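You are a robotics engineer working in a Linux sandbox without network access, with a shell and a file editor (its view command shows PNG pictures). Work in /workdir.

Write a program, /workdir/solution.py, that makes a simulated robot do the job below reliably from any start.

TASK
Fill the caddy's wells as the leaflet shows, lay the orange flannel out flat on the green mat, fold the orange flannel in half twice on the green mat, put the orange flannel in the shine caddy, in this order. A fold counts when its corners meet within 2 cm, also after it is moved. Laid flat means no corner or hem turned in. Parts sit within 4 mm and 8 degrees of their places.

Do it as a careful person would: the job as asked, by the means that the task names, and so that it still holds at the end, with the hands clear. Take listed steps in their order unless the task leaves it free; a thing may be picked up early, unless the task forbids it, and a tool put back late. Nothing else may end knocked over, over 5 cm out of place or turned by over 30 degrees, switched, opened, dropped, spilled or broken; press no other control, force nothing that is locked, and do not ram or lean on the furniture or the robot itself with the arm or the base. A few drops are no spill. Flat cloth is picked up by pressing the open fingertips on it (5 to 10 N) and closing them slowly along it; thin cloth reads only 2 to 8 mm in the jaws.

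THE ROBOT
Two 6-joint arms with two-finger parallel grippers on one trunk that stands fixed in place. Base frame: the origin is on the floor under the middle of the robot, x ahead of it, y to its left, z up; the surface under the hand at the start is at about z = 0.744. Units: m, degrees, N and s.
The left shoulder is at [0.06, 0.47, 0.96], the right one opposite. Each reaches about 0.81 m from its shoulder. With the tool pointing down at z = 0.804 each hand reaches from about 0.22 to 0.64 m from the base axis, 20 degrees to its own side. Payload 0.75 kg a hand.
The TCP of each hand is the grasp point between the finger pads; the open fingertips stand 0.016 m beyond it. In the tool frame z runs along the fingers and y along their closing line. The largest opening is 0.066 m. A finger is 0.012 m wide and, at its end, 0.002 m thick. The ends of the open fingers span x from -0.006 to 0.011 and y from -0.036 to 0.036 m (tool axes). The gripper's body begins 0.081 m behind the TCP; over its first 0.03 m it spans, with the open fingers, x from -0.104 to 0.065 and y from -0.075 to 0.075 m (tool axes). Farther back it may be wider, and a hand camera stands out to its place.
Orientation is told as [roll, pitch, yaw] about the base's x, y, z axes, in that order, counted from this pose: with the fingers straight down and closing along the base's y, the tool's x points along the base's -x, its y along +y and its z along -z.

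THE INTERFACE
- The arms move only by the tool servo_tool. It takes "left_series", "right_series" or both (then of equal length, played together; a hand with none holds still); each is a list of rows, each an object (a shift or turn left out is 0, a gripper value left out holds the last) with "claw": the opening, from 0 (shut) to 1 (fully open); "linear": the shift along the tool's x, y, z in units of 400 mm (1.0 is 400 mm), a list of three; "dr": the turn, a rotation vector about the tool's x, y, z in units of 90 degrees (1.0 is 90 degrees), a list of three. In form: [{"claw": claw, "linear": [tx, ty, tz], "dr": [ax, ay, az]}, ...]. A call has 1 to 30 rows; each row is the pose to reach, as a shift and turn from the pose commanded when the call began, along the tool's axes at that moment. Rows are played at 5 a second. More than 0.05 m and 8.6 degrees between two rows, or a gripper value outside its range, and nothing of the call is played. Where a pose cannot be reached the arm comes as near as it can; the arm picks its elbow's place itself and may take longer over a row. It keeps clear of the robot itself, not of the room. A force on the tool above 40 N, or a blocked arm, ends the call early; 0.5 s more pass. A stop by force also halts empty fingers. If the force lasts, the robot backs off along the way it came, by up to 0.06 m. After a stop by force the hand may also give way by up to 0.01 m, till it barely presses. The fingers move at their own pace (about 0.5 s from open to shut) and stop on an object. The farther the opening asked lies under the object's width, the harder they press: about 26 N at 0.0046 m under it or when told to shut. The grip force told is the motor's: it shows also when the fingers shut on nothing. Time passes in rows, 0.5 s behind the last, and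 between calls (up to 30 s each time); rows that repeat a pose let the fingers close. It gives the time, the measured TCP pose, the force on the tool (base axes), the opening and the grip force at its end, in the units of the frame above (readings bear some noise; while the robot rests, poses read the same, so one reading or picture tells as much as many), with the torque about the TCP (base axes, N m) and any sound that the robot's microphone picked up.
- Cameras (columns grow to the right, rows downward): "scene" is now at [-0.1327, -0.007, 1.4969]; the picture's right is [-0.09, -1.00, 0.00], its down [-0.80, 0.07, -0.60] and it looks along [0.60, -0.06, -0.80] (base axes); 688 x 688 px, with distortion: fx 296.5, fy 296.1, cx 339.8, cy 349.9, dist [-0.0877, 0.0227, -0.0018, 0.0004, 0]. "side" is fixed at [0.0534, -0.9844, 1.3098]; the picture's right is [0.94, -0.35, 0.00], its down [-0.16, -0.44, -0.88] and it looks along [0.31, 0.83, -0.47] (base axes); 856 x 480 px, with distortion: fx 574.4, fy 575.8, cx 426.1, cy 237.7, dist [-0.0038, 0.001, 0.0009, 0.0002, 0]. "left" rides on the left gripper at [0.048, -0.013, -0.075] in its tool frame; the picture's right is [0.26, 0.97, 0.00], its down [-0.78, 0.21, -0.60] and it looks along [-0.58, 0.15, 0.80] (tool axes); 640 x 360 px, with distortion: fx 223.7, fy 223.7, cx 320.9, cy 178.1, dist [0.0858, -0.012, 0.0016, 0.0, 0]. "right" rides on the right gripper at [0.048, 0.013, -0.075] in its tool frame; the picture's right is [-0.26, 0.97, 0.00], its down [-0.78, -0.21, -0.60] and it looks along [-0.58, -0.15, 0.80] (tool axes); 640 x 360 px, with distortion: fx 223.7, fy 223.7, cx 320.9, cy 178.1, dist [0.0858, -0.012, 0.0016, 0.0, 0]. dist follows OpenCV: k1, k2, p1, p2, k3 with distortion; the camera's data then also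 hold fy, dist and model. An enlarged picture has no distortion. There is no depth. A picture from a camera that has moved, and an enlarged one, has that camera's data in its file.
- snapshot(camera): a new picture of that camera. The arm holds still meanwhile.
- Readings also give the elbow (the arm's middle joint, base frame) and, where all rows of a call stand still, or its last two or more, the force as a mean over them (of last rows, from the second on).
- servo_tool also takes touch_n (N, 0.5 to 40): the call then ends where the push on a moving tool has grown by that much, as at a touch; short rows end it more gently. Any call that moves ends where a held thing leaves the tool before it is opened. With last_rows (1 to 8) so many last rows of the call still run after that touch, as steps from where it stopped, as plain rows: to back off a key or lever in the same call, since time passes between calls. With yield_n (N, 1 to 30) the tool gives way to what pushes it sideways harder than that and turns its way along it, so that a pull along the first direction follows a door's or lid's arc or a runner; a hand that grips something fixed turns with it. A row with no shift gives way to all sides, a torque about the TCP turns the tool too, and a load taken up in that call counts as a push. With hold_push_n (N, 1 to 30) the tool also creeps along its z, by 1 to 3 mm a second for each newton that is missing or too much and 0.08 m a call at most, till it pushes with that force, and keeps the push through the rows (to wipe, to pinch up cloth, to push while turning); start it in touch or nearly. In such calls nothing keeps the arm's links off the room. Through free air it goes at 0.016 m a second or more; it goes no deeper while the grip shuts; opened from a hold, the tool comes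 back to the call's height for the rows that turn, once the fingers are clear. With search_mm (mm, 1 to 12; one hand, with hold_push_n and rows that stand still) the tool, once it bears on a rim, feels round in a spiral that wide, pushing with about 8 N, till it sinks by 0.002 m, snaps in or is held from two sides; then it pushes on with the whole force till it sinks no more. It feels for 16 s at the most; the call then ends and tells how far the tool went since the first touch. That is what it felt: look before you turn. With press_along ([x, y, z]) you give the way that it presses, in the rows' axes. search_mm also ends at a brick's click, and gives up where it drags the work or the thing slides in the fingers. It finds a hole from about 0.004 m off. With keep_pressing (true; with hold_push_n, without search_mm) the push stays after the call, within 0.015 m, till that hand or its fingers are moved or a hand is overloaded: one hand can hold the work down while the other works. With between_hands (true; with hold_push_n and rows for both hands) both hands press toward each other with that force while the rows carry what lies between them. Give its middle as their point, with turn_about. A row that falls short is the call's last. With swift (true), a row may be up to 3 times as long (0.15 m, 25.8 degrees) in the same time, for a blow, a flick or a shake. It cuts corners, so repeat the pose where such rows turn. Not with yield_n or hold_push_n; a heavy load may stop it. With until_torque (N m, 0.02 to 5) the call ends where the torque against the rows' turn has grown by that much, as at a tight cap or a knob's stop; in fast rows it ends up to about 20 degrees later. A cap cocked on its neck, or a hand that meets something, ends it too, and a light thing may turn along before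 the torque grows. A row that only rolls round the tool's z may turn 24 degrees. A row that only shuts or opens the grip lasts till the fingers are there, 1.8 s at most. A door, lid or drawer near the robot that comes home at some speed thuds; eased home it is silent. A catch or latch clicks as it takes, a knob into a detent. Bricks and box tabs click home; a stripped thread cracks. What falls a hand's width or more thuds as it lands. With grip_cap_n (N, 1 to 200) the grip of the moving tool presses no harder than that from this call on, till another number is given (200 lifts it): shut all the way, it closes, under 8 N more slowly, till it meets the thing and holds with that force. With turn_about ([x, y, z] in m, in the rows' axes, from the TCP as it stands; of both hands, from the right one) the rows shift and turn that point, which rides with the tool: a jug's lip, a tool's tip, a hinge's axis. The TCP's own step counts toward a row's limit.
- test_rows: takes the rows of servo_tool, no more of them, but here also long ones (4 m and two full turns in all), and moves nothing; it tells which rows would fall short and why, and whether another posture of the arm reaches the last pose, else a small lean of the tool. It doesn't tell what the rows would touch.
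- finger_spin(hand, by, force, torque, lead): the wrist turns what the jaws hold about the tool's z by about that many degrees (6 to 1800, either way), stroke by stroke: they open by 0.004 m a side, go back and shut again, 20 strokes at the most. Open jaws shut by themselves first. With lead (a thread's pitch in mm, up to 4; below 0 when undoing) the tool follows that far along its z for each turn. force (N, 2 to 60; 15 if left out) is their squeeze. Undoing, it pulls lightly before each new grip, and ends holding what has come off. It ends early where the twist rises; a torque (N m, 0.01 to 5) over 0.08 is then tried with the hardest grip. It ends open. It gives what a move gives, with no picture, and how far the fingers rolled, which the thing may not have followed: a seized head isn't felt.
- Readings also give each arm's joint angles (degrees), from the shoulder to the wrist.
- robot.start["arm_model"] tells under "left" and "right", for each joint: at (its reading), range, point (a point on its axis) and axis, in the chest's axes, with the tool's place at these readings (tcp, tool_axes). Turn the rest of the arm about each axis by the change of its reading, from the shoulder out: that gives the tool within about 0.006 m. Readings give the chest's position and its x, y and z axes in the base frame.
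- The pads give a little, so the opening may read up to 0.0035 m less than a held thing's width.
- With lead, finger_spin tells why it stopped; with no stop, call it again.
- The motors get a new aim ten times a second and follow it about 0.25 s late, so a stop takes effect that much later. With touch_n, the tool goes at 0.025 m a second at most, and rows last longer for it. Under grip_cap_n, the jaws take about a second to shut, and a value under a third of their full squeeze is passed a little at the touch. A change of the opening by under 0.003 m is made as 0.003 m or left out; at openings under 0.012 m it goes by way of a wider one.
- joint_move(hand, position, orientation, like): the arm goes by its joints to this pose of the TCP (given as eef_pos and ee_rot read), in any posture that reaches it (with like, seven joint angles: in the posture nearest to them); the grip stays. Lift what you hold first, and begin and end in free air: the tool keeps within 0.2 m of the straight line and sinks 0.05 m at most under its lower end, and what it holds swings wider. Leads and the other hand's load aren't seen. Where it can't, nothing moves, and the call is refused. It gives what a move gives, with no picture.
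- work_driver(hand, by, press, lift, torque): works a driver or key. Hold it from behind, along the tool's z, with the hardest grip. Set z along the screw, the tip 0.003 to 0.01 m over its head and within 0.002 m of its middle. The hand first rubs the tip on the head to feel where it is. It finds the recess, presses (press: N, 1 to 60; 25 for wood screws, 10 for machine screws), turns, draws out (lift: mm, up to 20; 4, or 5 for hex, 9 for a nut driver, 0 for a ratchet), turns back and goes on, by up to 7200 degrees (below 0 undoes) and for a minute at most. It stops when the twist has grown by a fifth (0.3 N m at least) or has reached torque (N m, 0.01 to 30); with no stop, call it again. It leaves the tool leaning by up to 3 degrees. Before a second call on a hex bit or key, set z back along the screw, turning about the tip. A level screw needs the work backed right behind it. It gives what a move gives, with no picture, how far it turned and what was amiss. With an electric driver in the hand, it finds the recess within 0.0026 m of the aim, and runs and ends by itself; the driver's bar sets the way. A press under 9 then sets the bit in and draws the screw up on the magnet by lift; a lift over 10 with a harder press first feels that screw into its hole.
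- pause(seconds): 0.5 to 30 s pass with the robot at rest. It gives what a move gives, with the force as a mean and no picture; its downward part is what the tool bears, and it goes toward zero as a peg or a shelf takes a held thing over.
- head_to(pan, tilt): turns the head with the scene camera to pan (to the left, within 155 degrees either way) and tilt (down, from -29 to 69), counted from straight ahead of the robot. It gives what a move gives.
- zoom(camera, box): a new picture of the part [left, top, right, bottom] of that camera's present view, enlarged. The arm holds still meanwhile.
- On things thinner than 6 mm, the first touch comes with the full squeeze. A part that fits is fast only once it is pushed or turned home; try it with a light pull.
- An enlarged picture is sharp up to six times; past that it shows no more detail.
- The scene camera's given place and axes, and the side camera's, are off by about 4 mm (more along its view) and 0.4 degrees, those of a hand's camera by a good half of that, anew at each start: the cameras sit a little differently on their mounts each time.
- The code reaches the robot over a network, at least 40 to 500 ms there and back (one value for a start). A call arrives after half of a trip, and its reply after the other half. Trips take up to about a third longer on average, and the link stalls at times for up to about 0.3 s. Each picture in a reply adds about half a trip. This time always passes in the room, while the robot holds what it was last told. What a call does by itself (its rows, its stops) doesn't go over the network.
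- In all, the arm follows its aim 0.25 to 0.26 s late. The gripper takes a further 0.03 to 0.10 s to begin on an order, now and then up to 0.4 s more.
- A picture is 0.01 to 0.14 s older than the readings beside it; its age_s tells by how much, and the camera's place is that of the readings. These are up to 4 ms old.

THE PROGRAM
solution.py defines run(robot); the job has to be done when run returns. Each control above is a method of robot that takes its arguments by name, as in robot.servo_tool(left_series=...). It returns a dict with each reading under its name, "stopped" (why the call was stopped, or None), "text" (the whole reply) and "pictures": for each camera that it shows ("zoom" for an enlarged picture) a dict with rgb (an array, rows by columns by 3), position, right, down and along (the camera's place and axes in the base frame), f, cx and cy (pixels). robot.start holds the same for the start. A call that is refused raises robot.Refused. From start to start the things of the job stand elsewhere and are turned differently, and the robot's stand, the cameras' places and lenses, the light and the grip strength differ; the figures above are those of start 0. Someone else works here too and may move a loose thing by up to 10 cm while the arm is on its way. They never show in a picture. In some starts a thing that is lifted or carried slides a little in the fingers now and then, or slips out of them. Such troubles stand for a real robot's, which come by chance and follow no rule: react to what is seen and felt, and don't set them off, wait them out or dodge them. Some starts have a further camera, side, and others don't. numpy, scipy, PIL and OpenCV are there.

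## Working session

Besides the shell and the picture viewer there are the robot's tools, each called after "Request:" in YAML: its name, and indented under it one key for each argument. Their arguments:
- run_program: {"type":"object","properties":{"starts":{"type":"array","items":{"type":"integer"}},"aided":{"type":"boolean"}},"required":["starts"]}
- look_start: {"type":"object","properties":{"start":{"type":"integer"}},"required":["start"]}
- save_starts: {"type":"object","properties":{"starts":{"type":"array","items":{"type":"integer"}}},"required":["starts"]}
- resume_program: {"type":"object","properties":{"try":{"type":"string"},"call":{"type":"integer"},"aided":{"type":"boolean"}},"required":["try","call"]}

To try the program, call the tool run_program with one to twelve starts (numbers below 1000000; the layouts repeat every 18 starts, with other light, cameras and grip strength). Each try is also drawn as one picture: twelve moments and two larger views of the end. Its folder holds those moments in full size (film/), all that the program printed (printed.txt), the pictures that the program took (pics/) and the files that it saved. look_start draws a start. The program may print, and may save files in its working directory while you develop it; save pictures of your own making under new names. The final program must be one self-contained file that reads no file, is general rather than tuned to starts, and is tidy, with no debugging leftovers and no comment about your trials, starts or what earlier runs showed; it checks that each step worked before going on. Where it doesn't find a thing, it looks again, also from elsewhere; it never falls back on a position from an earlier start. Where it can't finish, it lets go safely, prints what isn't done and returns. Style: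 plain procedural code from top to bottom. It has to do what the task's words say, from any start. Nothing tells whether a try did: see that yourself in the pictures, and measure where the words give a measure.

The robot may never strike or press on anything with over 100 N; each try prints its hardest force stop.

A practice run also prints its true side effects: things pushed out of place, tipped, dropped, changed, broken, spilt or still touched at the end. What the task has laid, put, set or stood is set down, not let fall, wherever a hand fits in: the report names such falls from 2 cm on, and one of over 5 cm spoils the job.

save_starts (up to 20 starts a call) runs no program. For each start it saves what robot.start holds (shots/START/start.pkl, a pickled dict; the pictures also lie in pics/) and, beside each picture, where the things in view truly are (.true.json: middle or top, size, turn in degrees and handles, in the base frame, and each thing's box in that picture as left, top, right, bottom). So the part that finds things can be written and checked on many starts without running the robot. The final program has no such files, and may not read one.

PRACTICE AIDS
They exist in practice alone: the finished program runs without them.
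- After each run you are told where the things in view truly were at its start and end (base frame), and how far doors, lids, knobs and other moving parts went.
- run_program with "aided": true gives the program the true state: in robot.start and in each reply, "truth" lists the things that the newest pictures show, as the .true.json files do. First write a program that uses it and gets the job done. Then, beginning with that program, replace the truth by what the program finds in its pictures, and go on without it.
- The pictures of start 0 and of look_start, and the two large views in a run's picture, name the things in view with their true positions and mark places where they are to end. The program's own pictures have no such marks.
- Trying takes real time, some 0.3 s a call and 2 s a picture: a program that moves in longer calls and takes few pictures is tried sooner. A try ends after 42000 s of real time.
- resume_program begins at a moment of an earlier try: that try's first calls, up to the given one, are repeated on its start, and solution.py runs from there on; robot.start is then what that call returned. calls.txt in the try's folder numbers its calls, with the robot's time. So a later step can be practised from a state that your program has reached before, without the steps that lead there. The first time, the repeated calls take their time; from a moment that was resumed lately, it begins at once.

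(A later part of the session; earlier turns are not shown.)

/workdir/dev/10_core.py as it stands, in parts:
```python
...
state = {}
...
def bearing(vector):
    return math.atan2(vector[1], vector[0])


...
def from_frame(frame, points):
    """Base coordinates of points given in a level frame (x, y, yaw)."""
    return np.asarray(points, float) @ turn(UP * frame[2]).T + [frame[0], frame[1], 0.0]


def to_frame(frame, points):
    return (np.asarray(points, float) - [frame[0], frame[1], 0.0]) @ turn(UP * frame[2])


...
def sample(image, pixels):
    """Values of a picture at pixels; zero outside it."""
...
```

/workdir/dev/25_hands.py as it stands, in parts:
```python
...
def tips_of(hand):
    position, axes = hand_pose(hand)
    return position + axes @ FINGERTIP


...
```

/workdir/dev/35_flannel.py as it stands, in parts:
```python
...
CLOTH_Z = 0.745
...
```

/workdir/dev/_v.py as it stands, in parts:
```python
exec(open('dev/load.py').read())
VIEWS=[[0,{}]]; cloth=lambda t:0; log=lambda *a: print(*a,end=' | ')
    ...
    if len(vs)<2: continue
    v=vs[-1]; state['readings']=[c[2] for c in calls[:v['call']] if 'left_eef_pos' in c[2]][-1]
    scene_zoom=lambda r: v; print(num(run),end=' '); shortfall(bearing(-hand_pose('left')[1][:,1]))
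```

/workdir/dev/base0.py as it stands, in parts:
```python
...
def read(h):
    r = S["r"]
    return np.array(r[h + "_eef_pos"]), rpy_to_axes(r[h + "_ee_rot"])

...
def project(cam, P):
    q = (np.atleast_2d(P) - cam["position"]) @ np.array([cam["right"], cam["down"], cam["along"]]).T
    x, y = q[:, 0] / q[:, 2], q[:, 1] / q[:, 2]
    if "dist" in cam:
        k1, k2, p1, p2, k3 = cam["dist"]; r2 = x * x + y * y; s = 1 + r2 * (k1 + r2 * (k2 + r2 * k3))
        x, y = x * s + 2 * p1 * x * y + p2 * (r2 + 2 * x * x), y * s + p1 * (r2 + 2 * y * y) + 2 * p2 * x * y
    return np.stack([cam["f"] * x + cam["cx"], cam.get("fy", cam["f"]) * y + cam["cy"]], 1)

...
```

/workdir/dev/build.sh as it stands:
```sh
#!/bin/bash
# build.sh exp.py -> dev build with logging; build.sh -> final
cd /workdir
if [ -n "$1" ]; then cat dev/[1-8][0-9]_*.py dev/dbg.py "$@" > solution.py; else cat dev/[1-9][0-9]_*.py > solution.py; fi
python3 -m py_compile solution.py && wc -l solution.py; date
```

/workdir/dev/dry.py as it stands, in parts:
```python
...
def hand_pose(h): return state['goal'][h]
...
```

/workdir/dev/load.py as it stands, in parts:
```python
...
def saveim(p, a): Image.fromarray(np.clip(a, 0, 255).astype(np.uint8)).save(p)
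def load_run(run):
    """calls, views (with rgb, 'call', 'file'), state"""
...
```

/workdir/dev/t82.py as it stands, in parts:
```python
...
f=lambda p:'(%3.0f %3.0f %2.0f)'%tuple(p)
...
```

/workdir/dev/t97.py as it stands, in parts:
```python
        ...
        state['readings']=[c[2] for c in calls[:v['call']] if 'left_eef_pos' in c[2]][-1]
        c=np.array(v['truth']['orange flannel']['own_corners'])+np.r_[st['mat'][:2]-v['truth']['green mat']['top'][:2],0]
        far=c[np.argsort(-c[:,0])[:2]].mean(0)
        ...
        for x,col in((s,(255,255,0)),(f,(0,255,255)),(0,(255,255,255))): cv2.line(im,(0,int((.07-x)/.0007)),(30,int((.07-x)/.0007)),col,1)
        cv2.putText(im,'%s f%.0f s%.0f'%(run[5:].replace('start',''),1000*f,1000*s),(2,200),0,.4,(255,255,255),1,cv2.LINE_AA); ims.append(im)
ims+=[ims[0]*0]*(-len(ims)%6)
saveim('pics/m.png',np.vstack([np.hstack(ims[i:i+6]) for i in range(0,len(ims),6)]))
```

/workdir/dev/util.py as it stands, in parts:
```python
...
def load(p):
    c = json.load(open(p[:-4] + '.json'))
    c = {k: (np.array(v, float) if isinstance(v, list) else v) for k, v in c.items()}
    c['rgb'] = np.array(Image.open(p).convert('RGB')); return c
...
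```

Request:
run_program:
  starts: [1,3,5,7,9,12,14,20,22,26,31,35]
  aided: true

```text
start 1: the program ran to its end; ended at 405 s after 291 calls; force stops 0; side effects: none; picture: runs/111_start1/film.png
truly, at the start (base frame, m): wax tin middle [0.344, 0.299, 0.753], turned -88.0 degrees; dauber middle [0.312, 0.089, 0.779], turned -42.0 degrees; cream jar middle [0.4, 0.086, 0.764], turned -93.0 degrees; edge dye bottle middle [0.374, 0.156, 0.777], turned -101.0 degrees; orange flannel middle [0.636, 0.19, 0.753], its own corners [[0.668, 0.173, 0.741], [0.637, 0.086, 0.741], [0.622, 0.079, 0.749], [0.544, 0.26, 0.741]], 37% lying open; green mat top [0.495, -0.135, 0.744], turned -90.0 degrees; caddy top [0.525, -0.46, 0.746], turned -90.0 degrees; shine caddy middle [0.485, -0.46, 0.756], turned -90.0 degrees; leaflet middle [0.767, -0.334, 0.873], turned -96.0 degrees
truly, at the end (base frame, m): wax tin middle [0.382, -0.378, 0.759], turned -152.0 degrees; dauber middle [0.382, -0.44, 0.785], turned -157.0 degrees; cream jar middle [0.383, -0.497, 0.77], turned 125.0 degrees; edge dye bottle middle [0.384, -0.555, 0.783], turned 126.0 degrees; orange flannel middle [0.476, -0.105, 0.746], its own corners [[0.346, 0.04, 0.753], [0.338, -0.234, 0.747], [0.61, -0.243, 0.751], [0.574, -0.044, 0.752]], 94% lying open; green mat top [0.495, -0.135, 0.744], turned -90.0 degrees; caddy top [0.526, -0.46, 0.746], turned -90.0 degrees; dark heel lift middle [0.394, 0.623, 0.761], turned 0.0 degrees; rubber top piece middle [0.394, 0.535, 0.762], turned 0.0 degrees; steel shank middle [0.43, 0.473, 0.76], turned 0.0 degrees; dark heel lift middle [0.494, 0.623, 0.761], turned 0.0 degrees; leather sole middle [0.495, 0.723, 0.768], turned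 0.0 degrees; cork filler middle [0.497, 0.536, 0.76], turned 0.0 degrees; parts board middle [0.495, 0.615, 0.756], turned -90.0 degrees; shine caddy middle [0.486, -0.46, 0.756], turned -90.0 degrees; heel dowel middle [0.523, 0.475, 0.769], turned 0.0 degrees
NameError: name 'far_spots' is not defined. Did you mean: 'near_spots'?

start 3: the program ran to its end; ended at 386 s after 282 calls; force stops 0; side effects: none; picture: runs/111_start3/film.png
truly, at the start (base frame, m): wax tin middle [0.38, 0.354, 0.753], turned -11.0 degrees; dauber middle [0.336, 0.139, 0.779], turned -23.0 degrees; cream jar middle [0.301, 0.279, 0.764], turned 109.0 degrees; edge dye bottle middle [0.296, 0.374, 0.777], turned -120.0 degrees; orange flannel middle [0.579, 0.285, 0.755], its own corners [[0.613, 0.268, 0.741], [0.58, 0.194, 0.741], [0.61, 0.187, 0.741], [0.486, 0.32, 0.741]], 35% lying open; green mat top [0.445, -0.085, 0.744], turned -90.0 degrees; caddy top [0.475, -0.41, 0.746], turned -90.0 degrees; steel shank middle [0.38, 0.523, 0.76], turned 0.0 degrees; heel dowel middle [0.473, 0.525, 0.769], turned 0.0 degrees; heel dowel middle [0.518, 0.525, 0.769], turned 0.0 degrees; rubber top piece middle [0.344, 0.585, 0.762], turned 0.0 degrees; cork filler middle [0.447, 0.586, 0.76], turned 0.0 degrees; toe plate middle [0.541, 0.585, 0.761], turned 0.0 degrees
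truly, at the end (base frame, m): wax tin middle [0.334, -0.326, 0.759], turned -85.0 degrees; dauber middle [0.334, -0.391, 0.785], turned -28.0 degrees; cream jar middle [0.334, -0.448, 0.77], turned -45.0 degrees; edge dye bottle middle [0.334, -0.505, 0.783], turned 72.0 degrees; orange flannel middle [0.44, -0.053, 0.745], its own corners [[0.31, 0.094, 0.745], [0.299, -0.181, 0.747], [0.557, -0.196, 0.759], [0.561, 0.068, 0.763]], 96% lying open; green mat top [0.445, -0.085, 0.744], turned -90.0 degrees; caddy top [0.478, -0.411, 0.746], turned -90.0 degrees; rubber top piece middle [0.344, 0.585, 0.762], turned 0.0 degrees; dark heel lift middle [0.344, 0.673, 0.761], turned 0.0 degrees; steel shank middle [0.38, 0.523, 0.76], turned 0.0 degrees; cork filler middle [0.447, 0.586, 0.76], turned 0.0 degrees; dark heel lift middle [0.444, 0.673, 0.761], turned 0.0 degrees; parts board middle [0.445, 0.665, 0.756], turned -90.0 degrees; heel dowel middle [0.473, 0.525, 0.769], turned 0.0 degrees; leather sole middle [0.445, 0.773, 0.768], turned 0.0 degrees; heel dowel middle [0.518, 0.525, 0.769], turned 0.0 degrees
NameError: name 'far_spots' is not defined. Did you mean: 'near_spots'?

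start 5: the program ran to its end; ended at 441 s after 316 calls; force stops 0; side effects: none; picture: runs/111_start5/film.png
truly, at the start (base frame, m): wax tin middle [0.352, 0.513, 0.753], turned 90.0 degrees; dauber middle [0.337, 0.302, 0.779], turned -141.0 degrees; cream jar middle [0.345, 0.402, 0.764], turned -33.0 degrees; edge dye bottle middle [0.435, 0.313, 0.777], turned 137.0 degrees; orange flannel middle [0.593, 0.403, 0.756], its own corners [[0.616, 0.38, 0.741], [0.583, 0.298, 0.741], [0.624, 0.305, 0.742], [0.514, 0.458, 0.741]], 32% lying open; green mat top [0.445, 0.065, 0.744], turned -90.0 degrees; caddy top [0.475, -0.26, 0.746], turned -90.0 degrees; shine caddy middle [0.435, -0.26, 0.756], turned -90.0 degrees; steel shank middle [0.38, 0.673, 0.76], turned 0.0 degrees; heel dowel middle [0.473, 0.675, 0.769], turned 0.0 degrees; heel dowel middle [0.518, 0.675, 0.769], turned 0.0 degrees
truly, at the end (base frame, m): wax tin middle [0.332, -0.176, 0.759], turned 8.0 degrees; dauber middle [0.331, -0.241, 0.785], turned -162.0 degrees; cream jar middle [0.33, -0.297, 0.77], turned -79.0 degrees; edge dye bottle middle [0.331, -0.354, 0.783], turned 119.0 degrees; orange flannel middle [0.423, 0.027, 0.746], its own corners [[0.287, 0.162, 0.75], [0.288, -0.113, 0.745], [0.564, -0.106, 0.747], [0.551, 0.163, 0.763]], 99% lying open; green mat top [0.445, 0.065, 0.744], turned -90.0 degrees; caddy top [0.474, -0.26, 0.746], turned -90.0 degrees; steel shank middle [0.38, 0.673, 0.76], turned 0.0 degrees; rubber top piece middle [0.344, 0.735, 0.762], turned 0.0 degrees; heel dowel middle [0.473, 0.675, 0.769], turned 0.0 degrees; cork filler middle [0.447, 0.736, 0.76], turned 0.0 degrees; dark heel lift middle [0.344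, 0.823, 0.761], turned 0.0 degrees; toe half middle [0.478, -0.698, 0.761], turned 0.0 degrees; heel dowel middle [0.518, 0.675, 0.769], turned 0.0 degrees; toe half middle [0.477, -0.782, 0.761], turned 0.0 degrees; dark heel lift middle [0.444, 0.823, 0.761], turned 0.0 degrees
NameError: name 'far_spots' is not defined. Did you mean: 'near_spots'?

start 7: the program ran to its end; ended at 890 s after 602 calls; force stops 0; side effects: none; picture: runs/111_start7/film.png
truly, at the start (base frame, m): wax tin middle [0.327, 0.327, 0.753], turned 171.0 degrees; dauber middle [0.307, 0.157, 0.779], turned -72.0 degrees; cream jar middle [0.402, 0.125, 0.764], turned -127.0 degrees; edge dye bottle middle [0.305, 0.067, 0.777], turned -38.0 degrees; orange flannel middle [0.548, 0.2, 0.755], its own corners [[0.584, 0.195, 0.741], [0.605, 0.104, 0.741], [0.622, 0.14, 0.743], [0.471, 0.199, 0.741]], 32% lying open; green mat top [0.445, -0.135, 0.744], turned -90.0 degrees; caddy top [0.475, -0.46, 0.746], turned -90.0 degrees; shine caddy middle [0.435, -0.46, 0.756], turned -90.0 degrees; leaflet middle [0.724, -0.276, 0.873], turned -93.0 degrees
truly, at the end (base frame, m): wax tin middle [0.33, -0.378, 0.759], turned 101.0 degrees; dauber middle [0.331, -0.441, 0.785], turned -70.0 degrees; cream jar middle [0.33, -0.498, 0.77], turned 76.0 degrees; edge dye bottle middle [0.33, -0.554, 0.783], turned -168.0 degrees; orange flannel middle [0.481, -0.464, 0.752], its own corners [[0.481, -0.369, 0.751], [0.468, -0.375, 0.756], [0.474, -0.373, 0.75], [0.469, -0.378, 0.752]], 26% lying open; green mat top [0.445, -0.135, 0.744], turned -90.0 degrees; caddy top [0.474, -0.46, 0.746], turned -90.0 degrees; dark heel lift middle [0.344, 0.623, 0.761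], turned 0.0 degrees; rubber top piece middle [0.344, 0.535, 0.762], turned 0.0 degrees; dark heel lift middle [0.444, 0.623, 0.761], turned 0.0 degrees; steel shank middle [0.38, 0.473, 0.76], turned 0.0 degrees; cork filler middle [0.447, 0.536, 0.76], turned 0.0 degrees; leather sole middle [0.445, 0.723, 0.768], turned 0.0 degrees; parts board middle [0.445, 0.615, 0.756], turned -90.0 degrees; heel dowel middle [0.473, 0.475, 0.769], turned 0.0 degrees; shine caddy middle [0.434, -0.46, 0.756], turned -90.0 degrees

start 9: the program ran to its end; ended at 447 s after 298 calls; force stops 0; side effects: none; picture: runs/111_start9/film.png
truly, at the start (base frame, m): wax tin middle [0.348, 0.399, 0.753], turned 103.0 degrees; dauber middle [0.3, 0.301, 0.779], turned 110.0 degrees; cream jar middle [0.374, 0.479, 0.764], turned -29.0 degrees; edge dye bottle middle [0.424, 0.316, 0.777], turned 65.0 degrees; orange flannel middle [0.589, 0.411, 0.756], its own corners [[0.614, 0.402, 0.741], [0.597, 0.319, 0.741], [0.643, 0.329, 0.742], [0.491, 0.436, 0.741]], 34% lying open; green mat top [0.445, 0.065, 0.744], turned -90.0 degrees; caddy top [0.475, -0.26, 0.746], turned -90.0 degrees; shine caddy middle [0.435, -0.26, 0.756], turned -90.0 degrees; steel shank middle [0.38, 0.673, 0.76], turned 0.0 degrees; heel dowel middle [0.473, 0.675, 0.769], turned 0.0 degrees; heel dowel middle [0.518, 0.675, 0.769], turned 0.0 degrees; rubber top piece middle [0.344, 0.735, 0.762], turned 0.0 degrees
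truly, at the end (base frame, m): wax tin middle [0.333, -0.178, 0.759], turned 2.0 degrees; dauber middle [0.332, -0.24, 0.785], turned 95.0 degrees; cream jar middle [0.331, -0.298, 0.77], turned -89.0 degrees; edge dye bottle middle [0.333, -0.355, 0.783], turned 49.0 degrees; orange flannel middle [0.435, 0.027, 0.745], its own corners [[0.294, 0.163, 0.75], [0.304, -0.112, 0.746], [0.576, -0.106, 0.745], [0.552, 0.164, 0.759]], 99% lying open; green mat top [0.445, 0.065, 0.744], turned -90.0 degrees; caddy top [0.475, -0.26, 0.746], turned -90.0 degrees; steel shank middle [0.38, 0.673, 0.76], turned 0.0 degrees; rubber top piece middle [0.344, 0.735, 0.762], turned 0.0 degrees; heel dowel middle [0.473, 0.675, 0.769], turned 0.0 degrees; cork filler middle [0.447, 0.736, 0.76], turned 0.0 degrees; dark heel lift middle [0.344, 0.823, 0.761], turned 0.0 degrees; toe half middle [0.478, -0.698, 0.761], turned 0.0 degrees; heel dowel middle [0.518, 0.675, 0.769], turned 0.0 degrees; toe half middle [0.477, -0.782, 0.761], turned 0.0 degrees; dark heel lift middle [0.444, 0.823, 0.761], turned 0.0 degrees
NameError: name 'far_spots' is not defined. Did you mean: 'near_spots'?

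start 12: the program ran to its end; ended at 630 s after 381 calls; force stops 0; side effects: none; picture: runs/111_start12/film.png
truly, at the start (base frame, m): wax tin middle [0.24, 0.217, 0.753], turned 143.0 degrees; dauber middle [0.265, 0.424, 0.779], turned 169.0 degrees; cream jar middle [0.317, 0.267, 0.764], turned -90.0 degrees; edge dye bottle middle [0.333, 0.174, 0.777], turned -100.0 degrees; orange flannel middle [0.496, 0.279, 0.756], its own corners [[0.525, 0.268, 0.741], [0.498, 0.177, 0.741], [0.547, 0.194, 0.744], [0.43, 0.31, 0.741]], 29% lying open; green mat top [0.395, -0.085, 0.744], turned -90.0 degrees; caddy top [0.425, -0.41, 0.746], turned -90.0 degrees; steel shank middle [0.33, 0.523, 0.76], turned 0.0 degrees; heel dowel middle [0.423, 0.525, 0.769], turned 0.0 degrees; heel dowel middle [0.468, 0.525, 0.769], turned 0.0 degrees; cork filler middle [0.397, 0.586, 0.76], turned 0.0 degrees; rubber top piece middle [0.294, 0.585, 0.762], turned 0.0 degrees
truly, at the end (base frame, m): wax tin middle [0.281, -0.328, 0.759], turned 60.0 degrees; dauber middle [0.279, -0.391, 0.785], turned 129.0 degrees; cream jar middle [0.279, -0.448, 0.77], turned 112.0 degrees; edge dye bottle middle [0.279, -0.504, 0.783], turned 118.0 degrees; orange flannel middle [0.416, -0.045, 0.747], its own corners [[0.559, 0.081, 0.749], [0.543, -0.167, 0.745], [0.299, -0.181, 0.748], [0.287, 0.093, 0.745]], 90% lying open; green mat top [0.395, -0.085, 0.744], turned -90.0 degrees; caddy top [0.423, -0.41, 0.746], turned -90.0 degrees; rubber top piece middle [0.294, 0.585, 0.762], turned 0.0 degrees; dark heel lift middle [0.294, 0.673, 0.761], turned 0.0 degrees; dark heel lift middle [0.394, 0.673, 0.761], turned 0.0 degrees; cork filler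 middle [0.397, 0.586, 0.76], turned 0.0 degrees; steel shank middle [0.33, 0.523, 0.76], turned 0.0 degrees; parts board middle [0.395, 0.665, 0.756], turned -90.0 degrees; heel dowel middle [0.423, 0.525, 0.769], turned 0.0 degrees; leather sole middle [0.395, 0.773, 0.768], turned 0.0 degrees; heel dowel middle [0.468, 0.525, 0.769], turned 0.0 degrees
NameError: name 'far_spots' is not defined. Did you mean: 'near_spots'?

start 14: the program ran to its end; ended at 835 s after 526 calls; force stops 0; side effects: none; picture: runs/111_start14/film.png
truly, at the start (base frame, m): wax tin middle [0.238, 0.553, 0.753], turned 164.0 degrees; dauber middle [0.225, 0.315, 0.779], turned -136.0 degrees; cream jar middle [0.325, 0.525, 0.764], turned -42.0 degrees; edge dye bottle middle [0.285, 0.388, 0.777], turned -92.0 degrees; orange flannel middle [0.476, 0.44, 0.755], its own corners [[0.515, 0.427, 0.741], [0.477, 0.344, 0.741], [0.482, 0.336, 0.743], [0.403, 0.479, 0.742]], 37% lying open; green mat top [0.345, 0.065, 0.744], turned -90.0 degrees; caddy top [0.375, -0.26, 0.746], turned -90.0 degrees; shine caddy middle [0.335, -0.26, 0.756], turned -90.0 degrees; leaflet middle [0.627, -0.01, 0.873], turned -94.0 degrees; heel dowel middle [0.372, 0.675, 0.769], turned 0.0 degrees; heel dowel middle [0.417, 0.675, 0.769], turned 0.0 degrees; steel shank middle [0.28, 0.673, 0.76], turned 0.0 degrees; cork filler middle [0.347, 0.736, 0.76], turned 0.0 degrees
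truly, at the end (base frame, m): wax tin middle [0.234, -0.177, 0.759], turned -15.0 degrees; dauber middle [0.232, -0.241, 0.785], turned -121.0 degrees; cream jar middle [0.232, -0.298, 0.77], turned 128.0 degrees; edge dye bottle middle [0.234, -0.355, 0.783], turned -60.0 degrees; orange flannel middle [0.382, -0.272, 0.751], its own corners [[0.375, -0.179, 0.752], [0.38, -0.181, 0.749], [0.382, -0.183, 0.747], [0.366, -0.186, 0.754]], 26% lying open; green mat top [0.345, 0.065, 0.744], turned -90.0 degrees; caddy top [0.375, -0.26, 0.746], turned -90.0 degrees; steel shank middle [0.28, 0.673, 0.76], turned 0.0 degrees; heel dowel middle [0.372, 0.675, 0.769], turned 0.0 degrees; rubber top piece middle [0.244, 0.735, 0.762], turned 0.0 degrees; toe half middle [0.378, -0.698, 0.761], turned 0.0 degrees; heel dowel middle [0.417, 0.675, 0.769], turned 0.0 degrees; cork filler middle [0.347, 0.736, 0.76], turned 0.0 degrees; toe half middle [0.378, -0.782, 0.761], turned 0.0 degrees; toe plate middle [0.441, 0.735, 0.761], turned 0.0 degrees; dark heel lift middle [0.244, 0.823, 0.761], turned 0.0 degrees

start 20: the program ran to its end; ended at 429 s after 259 calls; force stops 0; side effects: none; picture: runs/111_start20/film.png
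truly, at the start (base frame, m): wax tin middle [0.357, 0.349, 0.753], turned 146.0 degrees; dauber middle [0.269, 0.063, 0.779], turned -17.0 degrees; cream jar middle [0.381, 0.215, 0.764], turned -94.0 degrees; edge dye bottle middle [0.36, 0.147, 0.777], turned 86.0 degrees; orange flannel middle [0.531, 0.164, 0.755], its own corners [[0.561, 0.152, 0.741], [0.532, 0.056, 0.741], [0.546, 0.065, 0.743], [0.446, 0.223, 0.741]], 37% lying open; green mat top [0.445, -0.135, 0.744], turned -90.0 degrees; caddy top [0.475, -0.46, 0.746], turned -90.0 degrees; shine caddy middle [0.435, -0.46, 0.756], turned -90.0 degrees; leaflet middle [0.737, -0.318, 0.873], turned -89.0 degrees; steel shank middle [0.38, 0.473, 0.76], turned 0.0 degrees; heel dowel middle [0.473, 0.475, 0.769], turned 0.0 degrees
truly, at the end (base frame, m): wax tin middle [0.333, -0.378, 0.759], turned 53.0 degrees; dauber middle [0.333, -0.442, 0.785], turned -18.0 degrees; cream jar middle [0.333, -0.498, 0.77], turned 36.0 degrees; edge dye bottle middle [0.333, -0.556, 0.783], turned -57.0 degrees; orange flannel middle [0.441, -0.096, 0.746], its own corners [[0.302, 0.04, 0.752], [0.311, -0.235, 0.748], [0.582, -0.227, 0.752], [0.56, 0.033, 0.766]], 96% lying open; green mat top [0.445, -0.135, 0.744], turned -90.0 degrees; caddy top [0.477, -0.461, 0.746], turned -90.0 degrees; dark heel lift middle [0.344, 0.623, 0.761], turned 0.0 degrees; rubber top piece middle [0.344, 0.535, 0.762], turned 0.0 degrees; dark heel lift middle [0.444, 0.623, 0.761], turned 0.0 degrees; steel shank middle [0.38, 0.473, 0.76], turned 0.0 degrees; leather sole middle [0.445, 0.723, 0.768], turned 0.0 degrees; cork filler middle [0.447, 0.536, 0.76], turned 0.0 degrees; parts board middle [0.445, 0.615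, 0.756], turned -90.0 degrees; heel dowel middle [0.473, 0.475, 0.769], turned 0.0 degrees; shine caddy middle [0.437, -0.461, 0.756], turned -90.0 degrees
NameError: name 'far_spots' is not defined. Did you mean: 'near_spots'?

start 22: the program ran to its end; ended at 546 s after 363 calls; force stops 0; side effects: none; picture: runs/111_start22/film.png
truly, at the start (base frame, m): wax tin middle [0.343, 0.172, 0.753], turned 34.0 degrees; dauber middle [0.35, 0.304, 0.779], turned 171.0 degrees; cream jar middle [0.47, 0.357, 0.764], turned -118.0 degrees; edge dye bottle middle [0.453, 0.156, 0.777], turned -59.0 degrees; orange flannel middle [0.635, 0.193, 0.757], its own corners [[0.657, 0.172, 0.741], [0.649, 0.104, 0.758], [0.65, 0.091, 0.761], [0.579, 0.271, 0.741]], 29% lying open; green mat top [0.495, -0.135, 0.744], turned -90.0 degrees; caddy top [0.525, -0.46, 0.746], turned -90.0 degrees; steel shank middle [0.43, 0.473, 0.76], turned 0.0 degrees; heel dowel middle [0.522, 0.475, 0.769], turned 0.0 degrees; heel dowel middle [0.567, 0.475, 0.769], turned 0.0 degrees; rubber top piece middle [0.394, 0.535, 0.762], turned 0.0 degrees; cork filler middle [0.497, 0.536, 0.76], turned 0.0 degrees
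truly, at the end (base frame, m): wax tin middle [0.383, -0.377, 0.759], turned -20.0 degrees; dauber middle [0.381, -0.44, 0.785], turned 153.0 degrees; cream jar middle [0.381, -0.497, 0.77], turned 68.0 degrees; edge dye bottle middle [0.381, -0.555, 0.783], turned 159.0 degrees; orange flannel middle [0.461, -0.103, 0.747], its own corners [[0.326, -0.233, 0.755], [0.595, -0.238, 0.753], [0.595, 0.03, 0.758], [0.333, 0.03, 0.745]], 95% lying open; green mat top [0.495, -0.135, 0.744], turned -90.0 degrees; caddy top [0.525, -0.46, 0.746], turned -90.0 degrees; dark heel lift middle [0.394, 0.623, 0.761], turned 0.0 degrees; rubber top piece middle [0.394, 0.535, 0.762], turned 0.0 degrees; steel shank middle [0.43, 0.473, 0.76], turned 0.0 degrees; dark heel lift middle [0.494, 0.623, 0.761], turned 0.0 degrees; cork filler middle [0.497, 0.536, 0.76], turned 0.0 degrees; leather sole middle [0.495, 0.723, 0.768], turned 0.0 degrees; parts board middle [0.495, 0.615, 0.756], turned -90.0 degrees; shine caddy middle [0.485, -0.46, 0.756], turned -90.0 degrees; heel dowel middle [0.522, 0.475, 0.769], turned 0.0 degrees
NameError: name 'far_spots' is not defined. Did you mean: 'near_spots'?

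start 26: the program ran to its end; ended at 813 s after 523 calls; force stops 0; side effects: none; picture: runs/111_start26/film.png
truly, at the start (base frame, m): wax tin middle [0.316, 0.468, 0.753], turned -174.0 degrees; dauber middle [0.309, 0.185, 0.779], turned -164.0 degrees; cream jar middle [0.394, 0.195, 0.764], turned 44.0 degrees; edge dye bottle middle [0.406, 0.272, 0.777], turned 138.0 degrees; orange flannel middle [0.556, 0.331, 0.755], its own corners [[0.589, 0.317, 0.741], [0.557, 0.23, 0.743], [0.543, 0.22, 0.741], [0.475, 0.381, 0.741]], 39% lying open; green mat top [0.445, -0.035, 0.744], turned -90.0 degrees; caddy top [0.475, -0.36, 0.746], turned -90.0 degrees
truly, at the end (base frame, m): wax tin middle [0.329, -0.269, 0.759], turned 94.0 degrees; dauber middle [0.329, -0.333, 0.785], turned 175.0 degrees; cream jar middle [0.326, -0.388, 0.77], turned -89.0 degrees; edge dye bottle middle [0.326, -0.446, 0.783], turned -13.0 degrees; orange flannel middle [0.475, -0.343, 0.75], its own corners [[0.473, -0.253, 0.749], [0.481, -0.247, 0.749], [0.486, -0.254, 0.749], [0.478, -0.252, 0.747]], 27% lying open; green mat top [0.445, -0.035, 0.744], turned -90.0 degrees; caddy top [0.471, -0.356, 0.746], turned -92.0 degrees; rubber top piece middle [0.344, 0.635, 0.762], turned 0.0 degrees; steel shank middle [0.38, 0.573, 0.76], turned 0.0 degrees; dark heel lift middle [0.344, 0.723, 0.761], turned 0.0 degrees; cork filler middle [0.447, 0.636, 0.76], turned 0.0 degrees; heel dowel middle [0.472, 0.575, 0.769], turned 0.0 degrees; dark heel lift middle [0.444, 0.723, 0.761], turned 0.0 degrees; parts board middle [0.445, 0.715, 0.756], turned -90.0 degrees; heel dowel middle [0.517, 0.575, 0.769], turned 0.0 degrees; leather sole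 middle [0.445, 0.823, 0.768], turned 0.0 degrees

start 31: the program ran to its end; ended at 985 s after 628 calls; force stops 0; side effects: none; picture: runs/111_start31/film.png
truly, at the start (base frame, m): wax tin middle [0.392, 0.175, 0.753], turned -165.0 degrees; dauber middle [0.297, 0.221, 0.779], turned -165.0 degrees; cream jar middle [0.405, 0.387, 0.764], turned 174.0 degrees; edge dye bottle middle [0.305, 0.151, 0.777], turned 132.0 degrees; orange flannel middle [0.583, 0.25, 0.759], its own corners [[0.606, 0.224, 0.741], [0.567, 0.163, 0.763], [0.607, 0.157, 0.741], [0.512, 0.289, 0.741]], 28% lying open; green mat top [0.445, -0.085, 0.744], turned -90.0 degrees; caddy top [0.475, -0.41, 0.746], turned -90.0 degrees; heel dowel middle [0.472, 0.525, 0.769], turned 0.0 degrees; heel dowel middle [0.517, 0.525, 0.769], turned 0.0 degrees; steel shank middle [0.38, 0.523, 0.76], turned 0.0 degrees; cork filler middle [0.447, 0.586, 0.76], turned 0.0 degrees; rubber top piece middle [0.344, 0.585, 0.762], turned 0.0 degrees; toe plate middle [0.541, 0.585, 0.761], turned 0.0 degrees; shine caddy middle [0.435, -0.41, 0.756], turned -90.0 degrees
truly, at the end (base frame, m): wax tin middle [0.33, -0.328, 0.759], turned 124.0 degrees; dauber middle [0.331, -0.391, 0.785], turned -163.0 degrees; cream jar middle [0.33, -0.447, 0.77], turned -4.0 degrees; edge dye bottle middle [0.33, -0.504, 0.783], turned -11.0 degrees; orange flannel middle [0.477, -0.406, 0.75], its own corners [[0.488, -0.318, 0.753], [0.493, -0.314, 0.75], [0.467, -0.314, 0.753], [0.461, -0.315, 0.747]], 28% lying open; green mat top [0.445, -0.085, 0.744], turned -90.0 degrees; caddy top [0.474, -0.41, 0.746], turned -90.0 degrees; rubber top piece middle [0.344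, 0.585, 0.762], turned 0.0 degrees; dark heel lift middle [0.344, 0.673, 0.761], turned 0.0 degrees; steel shank middle [0.38, 0.523, 0.76], turned 0.0 degrees; cork filler middle [0.447, 0.586, 0.76], turned 0.0 degrees; dark heel lift middle [0.444, 0.673, 0.761], turned 0.0 degrees; parts board middle [0.445, 0.665, 0.756], turned -90.0 degrees; heel dowel middle [0.472, 0.525, 0.769], turned 0.0 degrees; leather sole middle [0.445, 0.773, 0.768], turned 0.0 degrees; heel dowel middle [0.517, 0.525, 0.769], turned 0.0 degrees

start 35: the program ran to its end; ended at 841 s after 542 calls; force stops 0; side effects: none; picture: runs/111_start35/film.png
truly, at the start (base frame, m): wax tin middle [0.442, 0.344, 0.753], turned -144.0 degrees; dauber middle [0.472, 0.154, 0.779], turned -143.0 degrees; cream jar middle [0.358, 0.198, 0.764], turned -116.0 degrees; edge dye bottle middle [0.357, 0.264, 0.777], turned 8.0 degrees; orange flannel middle [0.558, 0.2, 0.756], its own corners [[0.594, 0.169, 0.741], [0.555, 0.093, 0.741], [0.59, 0.123, 0.757], [0.467, 0.304, 0.741]], 32% lying open; green mat top [0.495, -0.135, 0.744], turned -90.0 degrees; caddy top [0.525, -0.46, 0.746], turned -90.0 degrees; steel shank middle [0.43, 0.473, 0.76], turned 0.0 degrees; heel dowel middle [0.523, 0.475, 0.769], turned 0.0 degrees; heel dowel middle [0.568, 0.475, 0.769], turned 0.0 degrees; rubber top piece middle [0.394, 0.535, 0.762], turned 0.0 degrees; cork filler middle [0.497, 0.536, 0.76], turned 0.0 degrees
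truly, at the end (base frame, m): wax tin middle [0.382, -0.378, 0.759], turned 139.0 degrees; dauber middle [0.381, -0.44, 0.785], turned 65.0 degrees; cream jar middle [0.382, -0.499, 0.77], turned 117.0 degrees; edge dye bottle middle [0.38, -0.555, 0.783], turned -139.0 degrees; orange flannel middle [0.529, -0.474, 0.751], its own corners [[0.508, -0.383, 0.76], [0.516, -0.385, 0.75], [0.515, -0.388, 0.747], [0.505, -0.386, 0.761]], 26% lying open; green mat top [0.495, -0.135, 0.744], turned -90.0 degrees; caddy top [0.525, -0.46, 0.746], turned -90.0 degrees; dark heel lift middle [0.394, 0.623, 0.761], turned 0.0 degrees; rubber top piece middle [0.394, 0.535, 0.762], turned 0.0 degrees; steel shank middle [0.43, 0.473, 0.76], turned 0.0 degrees; dark heel lift middle [0.494, 0.623, 0.761], turned 0.0 degrees; leather sole middle [0.495, 0.723, 0.768], turned 0.0 degrees; cork filler middle [0.497, 0.536, 0.76], turned 0.0 degrees; parts board middle [0.495, 0.615, 0.756], turned -90.0 degrees; shine caddy middle [0.485, -0.46, 0.756], turned -90.0 degrees; heel dowel middle [0.523, 0.475, 0.769], turned 0.0 degrees
```

```bash
cd /workdir && cat > dev/names.py <<'E'
# undefined globals, unused definitions, wrong argument counts
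import sys,symtable,builtins,ast
src=open('solution.py').read(); top=symtable.symtable(src,'s','exec')
defined={s.get_name() for s in top.get_symbols() if s.is_assigned() or s.is_imported()}|set(dir(builtins))
used=set()
def walk(t):
    for s in t.get_symbols():
        if s.is_referenced() and (t is top or s.is_global()): used.add(s.get_name())
    for c in t.get_children(): walk(c)
walk(top)
print('UNDEFINED',sorted(used-defined-{'SAVED','CACHE'}))
if len(sys.argv)>1: print('unused',sorted(defined-used-set(dir(builtins))))
tree=ast.parse(src); fs={f.name:f for f in tree.body if isinstance(f,ast.FunctionDef)}
for c in ast.walk(tree):
    if isinstance(c,ast.Call) and isinstance(c.func,ast.Name) and c.func.id in fs and not any(isinstance(a,ast.Starred) for a in c.args) and all(k.arg for k in c.keywords):
        a=fs[c.func.id].args; n=len(c.args)+len([k for k in c.keywords if k.arg in [x.arg for x in a.args]])
        if n<len(a.args)-len(a.defaults) or (len(c.args)>len(a.args) and not a.vararg) or (not a.kwarg and n<len(c.args)+len(c.keywords)): print('ARGS',c.func.id,c.lineno)
E
echo 'python3 dev/names.py' >> dev/build.sh; grep -n "far_spots" dev/[0-9]*.py; python3 dev/t82.py runs/111_start{7,14,26,31,35} | grep -v "taut\|laid  *L"
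```

```text
dev/50_flatten.py:40:    return off < 0.008 or (off < 0.03 and overhang(square) < 0.002 and hem_grips(far_spots(*square[::3]), **CRIMP)
== runs/111_start7
     flat far L (622 140 -1) R (605 104 -3) near L (471 199 -3) R (584 195 -3)
 315 round1      L ( 13 185 -3) A (342 -113  1)  R (-43 126 -3) A (576  28  1) 
     flat far L (566  41  4) R (567 -228 11) near L (297  45  1) R (297 -227  1)
 446 first_fold  L ( -6   2 22) A (549  14  2)  R (-15   7 16) A (527 -257 11) 
 461 stroked     L ( -2   4 14) A (545  17  3)  R ( -5   6 15) A (527 -254 10) 
 477 ironed      L ( -2   4 15) A (544  15  3)  R ( -2   5 10) A (523 -258  5) 
 493 drawn       L ( -6  -4 14) A (311  46  3)  R ( -5  -3 10) A (579  26  5) 
 515 laid        (526  38  2) ( -9   1  7) (-41   7 37) (-44   0 24) max 54 
       edge 38 true 35 stripe -30 e 8
 518 laid        (534  39  2) ( -9   0  7) (-41   7 37) (-44   0 24) max 54 
       edge 39 true 35 stripe -30 e 8
 522 laid        (538  41  2) ( -9   0  7) (-37   4 36) (-40  -3 23) max 50 
       edge 35 true 31 stripe -30 e 4
 531 second_fold (538  42  1) ( -9   1  5) (  8   2  4) (-11   2 11) max 20 
 546 stroked     (538  41  1) ( -9   2  3) (  9   5  1) ( -8  -6  7) max 21 
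 560 turned      (324 -26  1) ( -2  -9  4) ( -4   9  2) (  4  -9  7) max 20 
 577 crimped     (322 -25  1) ( -3  -8  3) ( -4   9  2) ( -2  -5  6) max 17 
 593 laid        (476 -375  7) ( -5  -5  9) (  7   3  8) ( -6  -3 13) max 15 
 598 stow        (474 -373  6) ( -5  -5  8) (  7   4  7) ( -6  -2 12) max 15 
 600 crimp1      (474 -373  6) ( -5  -5  8) (  7   4  7) ( -6  -2 12) max 15 
 602 crimp-1     (474 -373  6) ( -5  -5  8) (  7   4  7) ( -6  -2 12) max 15 
== runs/111_start14
     flat far L (515 427 -3) R (482 336 -1) near L (403 479 -2) R (477 344 -3)
 256 round1      L (-216 -161  1) A (433 281 -3)  R (137 233  1) A (363 -75  1) 
     flat far L (516 161 14) R (524 -110  4) near L (249 162  9) R (250 -113  8)
 378 first_fold  L ( 12   0  8) A (518 149  8)  R (  2   5  2) A (510 -123  2) 
 393 stroked     L ( 11   0  3) A (516 148  5)  R (  7   6  1) A (511 -122  1) 
 410 ironed      L ( 10   0  3) A (517 146  4)  R (  6   3  2) A (505 -128  2) 
 426 drawn       L (  1  11  3) A (269  61  5)  R ( -2   7  5) A (540  40  6) 
 447 laid        (513  54  3) ( -1   7  5) (-31   5 38) (-33  -9 24) max 47 
       edge 27 true 31 stripe -43 e 17
 452 laid        (528  53  3) ( -2   7  4) (-30   8 36) (-31  -7 24) max 45 
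       edge 25 true 29 stripe -44 e 16
 457 laid        (540  50  5) (  1   5  7) (-35  12 40) (-33   0 30) max 51 
       edge 55 true 32 stripe -38 e 13
 462 laid        (540  50  5) (  0   5  7) (-36  11 38) (-34   1 27) max 50 
       edge 55 true 32 stripe -40 e 15
 469 second_fold (539  51  4) (  1   4  6) (  3  14  9) (-12   6 19) max 20 
 471 stroked     (539  51  4) (  1   4  6) (  3  14  9) (-12   6 19) max 20 
 485 turned      (333  46  1) ( -4   1  3) (-13   3  5) ( -7 -13 18) max 23 
 502 crimped     (334  50  1) ( -4   1  3) (-13   4  5) (-12 -10  6) max 16 
 517 laid        (382 -183  3) ( -2   3  5) ( -7   5  8) (-16  -2 10) max 18 
 522 stow        (382 -183  3) ( -2   2  5) ( -7   4  8) (-16  -3 10) max 18 
 524 crimp1      (382 -183  3) ( -2   2  5) ( -7   4  8) (-16  -3 10) max 18 
 526 crimp-1     (382 -183  3) ( -2   2  5) ( -7   4  8) (-16  -3 10) max 18 
== runs/111_start26
     flat far L (589 317 -3) R (557 230 -1) near L (475 381 -3) R (543 220 -3)
 261 round1      L (-207 -94  1) A (488 231 -3)  R (-254 -109  1) A (555  46  1) 
     flat far L (571 137 11) R (569 -133 15) near L (303 136  1) R (297 -139  1)
 367 first_fold  L (-18  -6 19) A (515 146 11)  R (-22  -5 18) A (524 -127  7) 
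 382 stroked     L ( -4  -5 14) A (516 142 10)  R ( -7  -5 13) A (517 -129  4) 
 399 ironed      L ( -4  -5 14) A (515 142 10)  R ( -5  -4  6) A (515 -133  3) 
 414 drawn       L (  5  -4 14) A (291  55 10)  R (  4  -4  7) A (566  62  4) 
 438 laid        (533  50  1) (  4  -5  5) (-10   8 22) (-10  10 20) max 26 
       edge 22 true 12 stripe -47 e 2
 447 second_fold (531  53  2) (  5  -4  4) (  7   5  2) ( -2   7  2) max 13 
 463 stroked     (529  52  1) (  4  -5  3) (  6   4  2) ( -2   9  1) max 15 
 477 turned      (324 -26  1) (  4   4  4) ( -4   6  2) (-10  -3  1) max 16 
 495 crimped     (323 -24  1) (  5   4  3) ( -4   6  2) (-11  -2  1) max 17 
 513 laid        (478 -258  3) (  8  -2  6) (  3   4  5) ( -5  -3  6) max 13 
 519 stow        (478 -252  3) (  8  -2  5) (  3   5  5) ( -5  -1  5) max 13 
 521 crimp1      (478 -252  3) (  8  -2  5) (  3   5  5) ( -5  -1  5) max 13 
 523 crimp-1     (478 -252  3) (  8  -2  5) (  3   5  5) ( -5  -1  5) max 13 
== runs/111_start31
     flat far L (606 224 -3) R (607 157 -3) near L (512 289 -3) R (567 163 19)
 340 round1      L (-196 -84 -2) A (524 180 -3)  R (231 127  8) A (320 -95  1) 
     flat far L (579  89  1) R (571 -168  1) near L (306  94  3) R (301 -182  1)
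 464 first_fold  L (-21  -6 24) A (525  87  4)  R (-26 -12 24) A (531 -173  1) 
 479 stroked     L ( -5  -6 15) A (521  89  5)  R (-12 -14 20) A (530 -173  1) 
 496 ironed      L ( -5  -6 16) A (521  88  5)  R ( -8  -8  4) A (525 -181  1) 
 511 drawn       L (  5  -8 16) A (304  71  5)  R (  5 -10  4) A (571  23  1) 
 533 laid        (532  44  1) (  4  -7  3) (-22  -8 27) (-23  -1 20) max 35 
       edge 26 true 23 stripe -76 e 42
 538 laid        (554  44  1) (  4  -7  4) (-24  -8 28) (-24  -1 20) max 37 
       edge 27 true 24 stripe -57 e 24
 543 laid        (566  44  1) (  7  -6  3) (-16  -7 29) (-16  -1 20) max 35 
       edge 28 true 18 stripe -21 e -18
 548 laid        (562  46  1) (  7  -7  9) (-30 -10 30) (-30  -4 21) max 43 
       edge 34 true 32 stripe -21 e -4
 557 second_fold (562  46  1) (  7  -6  5) ( 12 -16  6) ( -8 -16 26) max 31 
 573 stroked     (555  48  1) (  7  -6  2) ( 21 -19  2) ( 13 -23  9) max 28 
 587 turned      (323 -23  1) (  4   6  2) ( 18  19  2) ( 20  12 11) max 26 
 604 crimped     (318 -22  1) (  6   5  2) ( 19  19  1) ( 21  14  6) max 27 
 619 laid        (460 -318  3) (  7   1 10) ( 32   1  7) ( 28  -3 10) max 32 
 624 stow        (461 -315  3) (  6   1  9) ( 32   1  6) ( 27  -3  9) max 32 
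 626 crimp1      (461 -315  3) (  6   1  9) ( 32   1  6) ( 27  -3  9) max 32 
 628 crimp-1     (461 -315  3) (  6   1  9) ( 32   1  6) ( 27  -3  9) max 32 
== runs/111_start35
     flat far L (594 169 -3) R (590 123 13) near L (467 304 -3) R (555  93 -3)
 253 round1      L (-264  32  1) A (573 109 -3)  R (141  37  1) A (317 -102 10) 
     flat far L (578  42 11) R (586 -228  3) near L (313  38  7) R (312 -236  0)
 384 first_fold  L ( -1  -7 24) A (520  24 11)  R (-19   4 24) A (516 -245  2) 
 399 stroked     L ( 12  -9  3) A (521  25  3)  R ( -1  -3 16) A (514 -245  2) 
 416 ironed      L ( 12  -9  3) A (521  25  3)  R (  1  -3 11) A (510 -250  1) 
 432 drawn       L (  9  11  4) A (333  22  4)  R (  3   1 11) A (604  13  1) 
 453 laid        (508  28  1) (  2   2  3) (-18   5 15) (-16  -3 10) max 24 
       edge 25 true 16 stripe -31 e -10
 458 laid        (500  23  1) (  2   2  3) (-21  10 16) (-19   2 11) max 28 
       edge 26 true 19 stripe -29 e -9
 463 laid        (503  23  1) (  2   1  8) (-33  10 16) (-30   2 10) max 38 
       edge 30 true 30 stripe -32 e 5
 470 second_fold (503  22  1) (  3   1  5) ( -6  12 19) (-16   4 20) max 25 
 486 stroked     (497  20  1) (  2   1  3) (  1  12 13) ( -5   6 16) max 17 
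 500 turned      (361 -26  1) ( -1   2  3) (-12   0 13) ( -8  -6 16) max 18 
 517 crimped     (359 -29  1) ( -2   2  3) (-13   2 12) ( -9  -1 13) max 17 
 533 laid        (514 -387  3) (  2   3  6) ( -7   4 16) ( -9   2 17) max 17 
 538 stow        (515 -388  3) (  1   3  6) ( -7   5 16) (-10   2 17) max 17 
 540 crimp1      (515 -388  3) (  1   3  6) ( -7   5 16) (-10   2 17) max 17 
 542 crimp-1     (515 -388  3) (  1   3  6) ( -7   5 16) (-10   2 17) max 17 
```

```bash
cd /workdir && cat > dev/t98.py <<'E'
# rectified scene + hand views at each fold-2 "laid"
exec(open('dev/load.py').read())
cols=[]
for arg in sys.argv[1:]:
    run,_,pick=arg.partition(':')
    calls,views,st=load_run(run); state.update(st)
    ks=[k for k,v in enumerate(views) if v.get('tag')=='s laid']
    for k in ([ks[int(i)] for i in pick] if pick else ks):
        v=views[k-1]
        state['readings']=[c[2] for c in calls[:v['call']] if 'left_eef_pos' in c[2]][-1]
        c=np.array(v['truth']['orange flannel']['own_corners'])+np.r_[st['mat'][:2]-v['truth']['green mat']['top'][:2],0]
        far=c[np.argsort(-c[:,0])[:2]].mean(0)
        l=tips_of('left'); yaw=bearing(-hand_pose('left')[1][:,1]); fr=np.r_[l[:2],yaw]; f=to_frame(fr,far)[0]
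        d=np.arange(.065,-.125,-.0007); w=np.arange(.05,-.11,-.0007)
        g=from_frame(fr,np.stack(np.broadcast_arrays(d[:,None],w[None],CLOTH_Z),-1)); ims=[]
        for u in (v,views[k]):
            im=np.ascontiguousarray(sample(u['rgb'],project(u,g)))
            for x,col in((f,(0,255,255)),(0,(255,255,255))): cv2.line(im,(0,int((.065-x)/.0007)),(60,int((.065-x)/.0007)),col,1)
            cv2.putText(im,'%s f%.0f'%(run[5:].replace('start',''),1000*f),(2,262),0,.4,(255,255,255),1,cv2.LINE_AA); ims.append(im)
        cols.append(np.vstack(ims))
n=min(len(cols),8); cols+=[cols[0]*0]*(-len(cols)%n)
saveim('pics/m.png',np.vstack([np.hstack(cols[i:i+n]) for i in range(0,len(cols),n)]))
E
python3 dev/t98.py runs/111_start7:0 runs/111_start14:02 runs/111_start26 runs/111_start31:03 runs/111_start35:02
```

```text
(no output)
```

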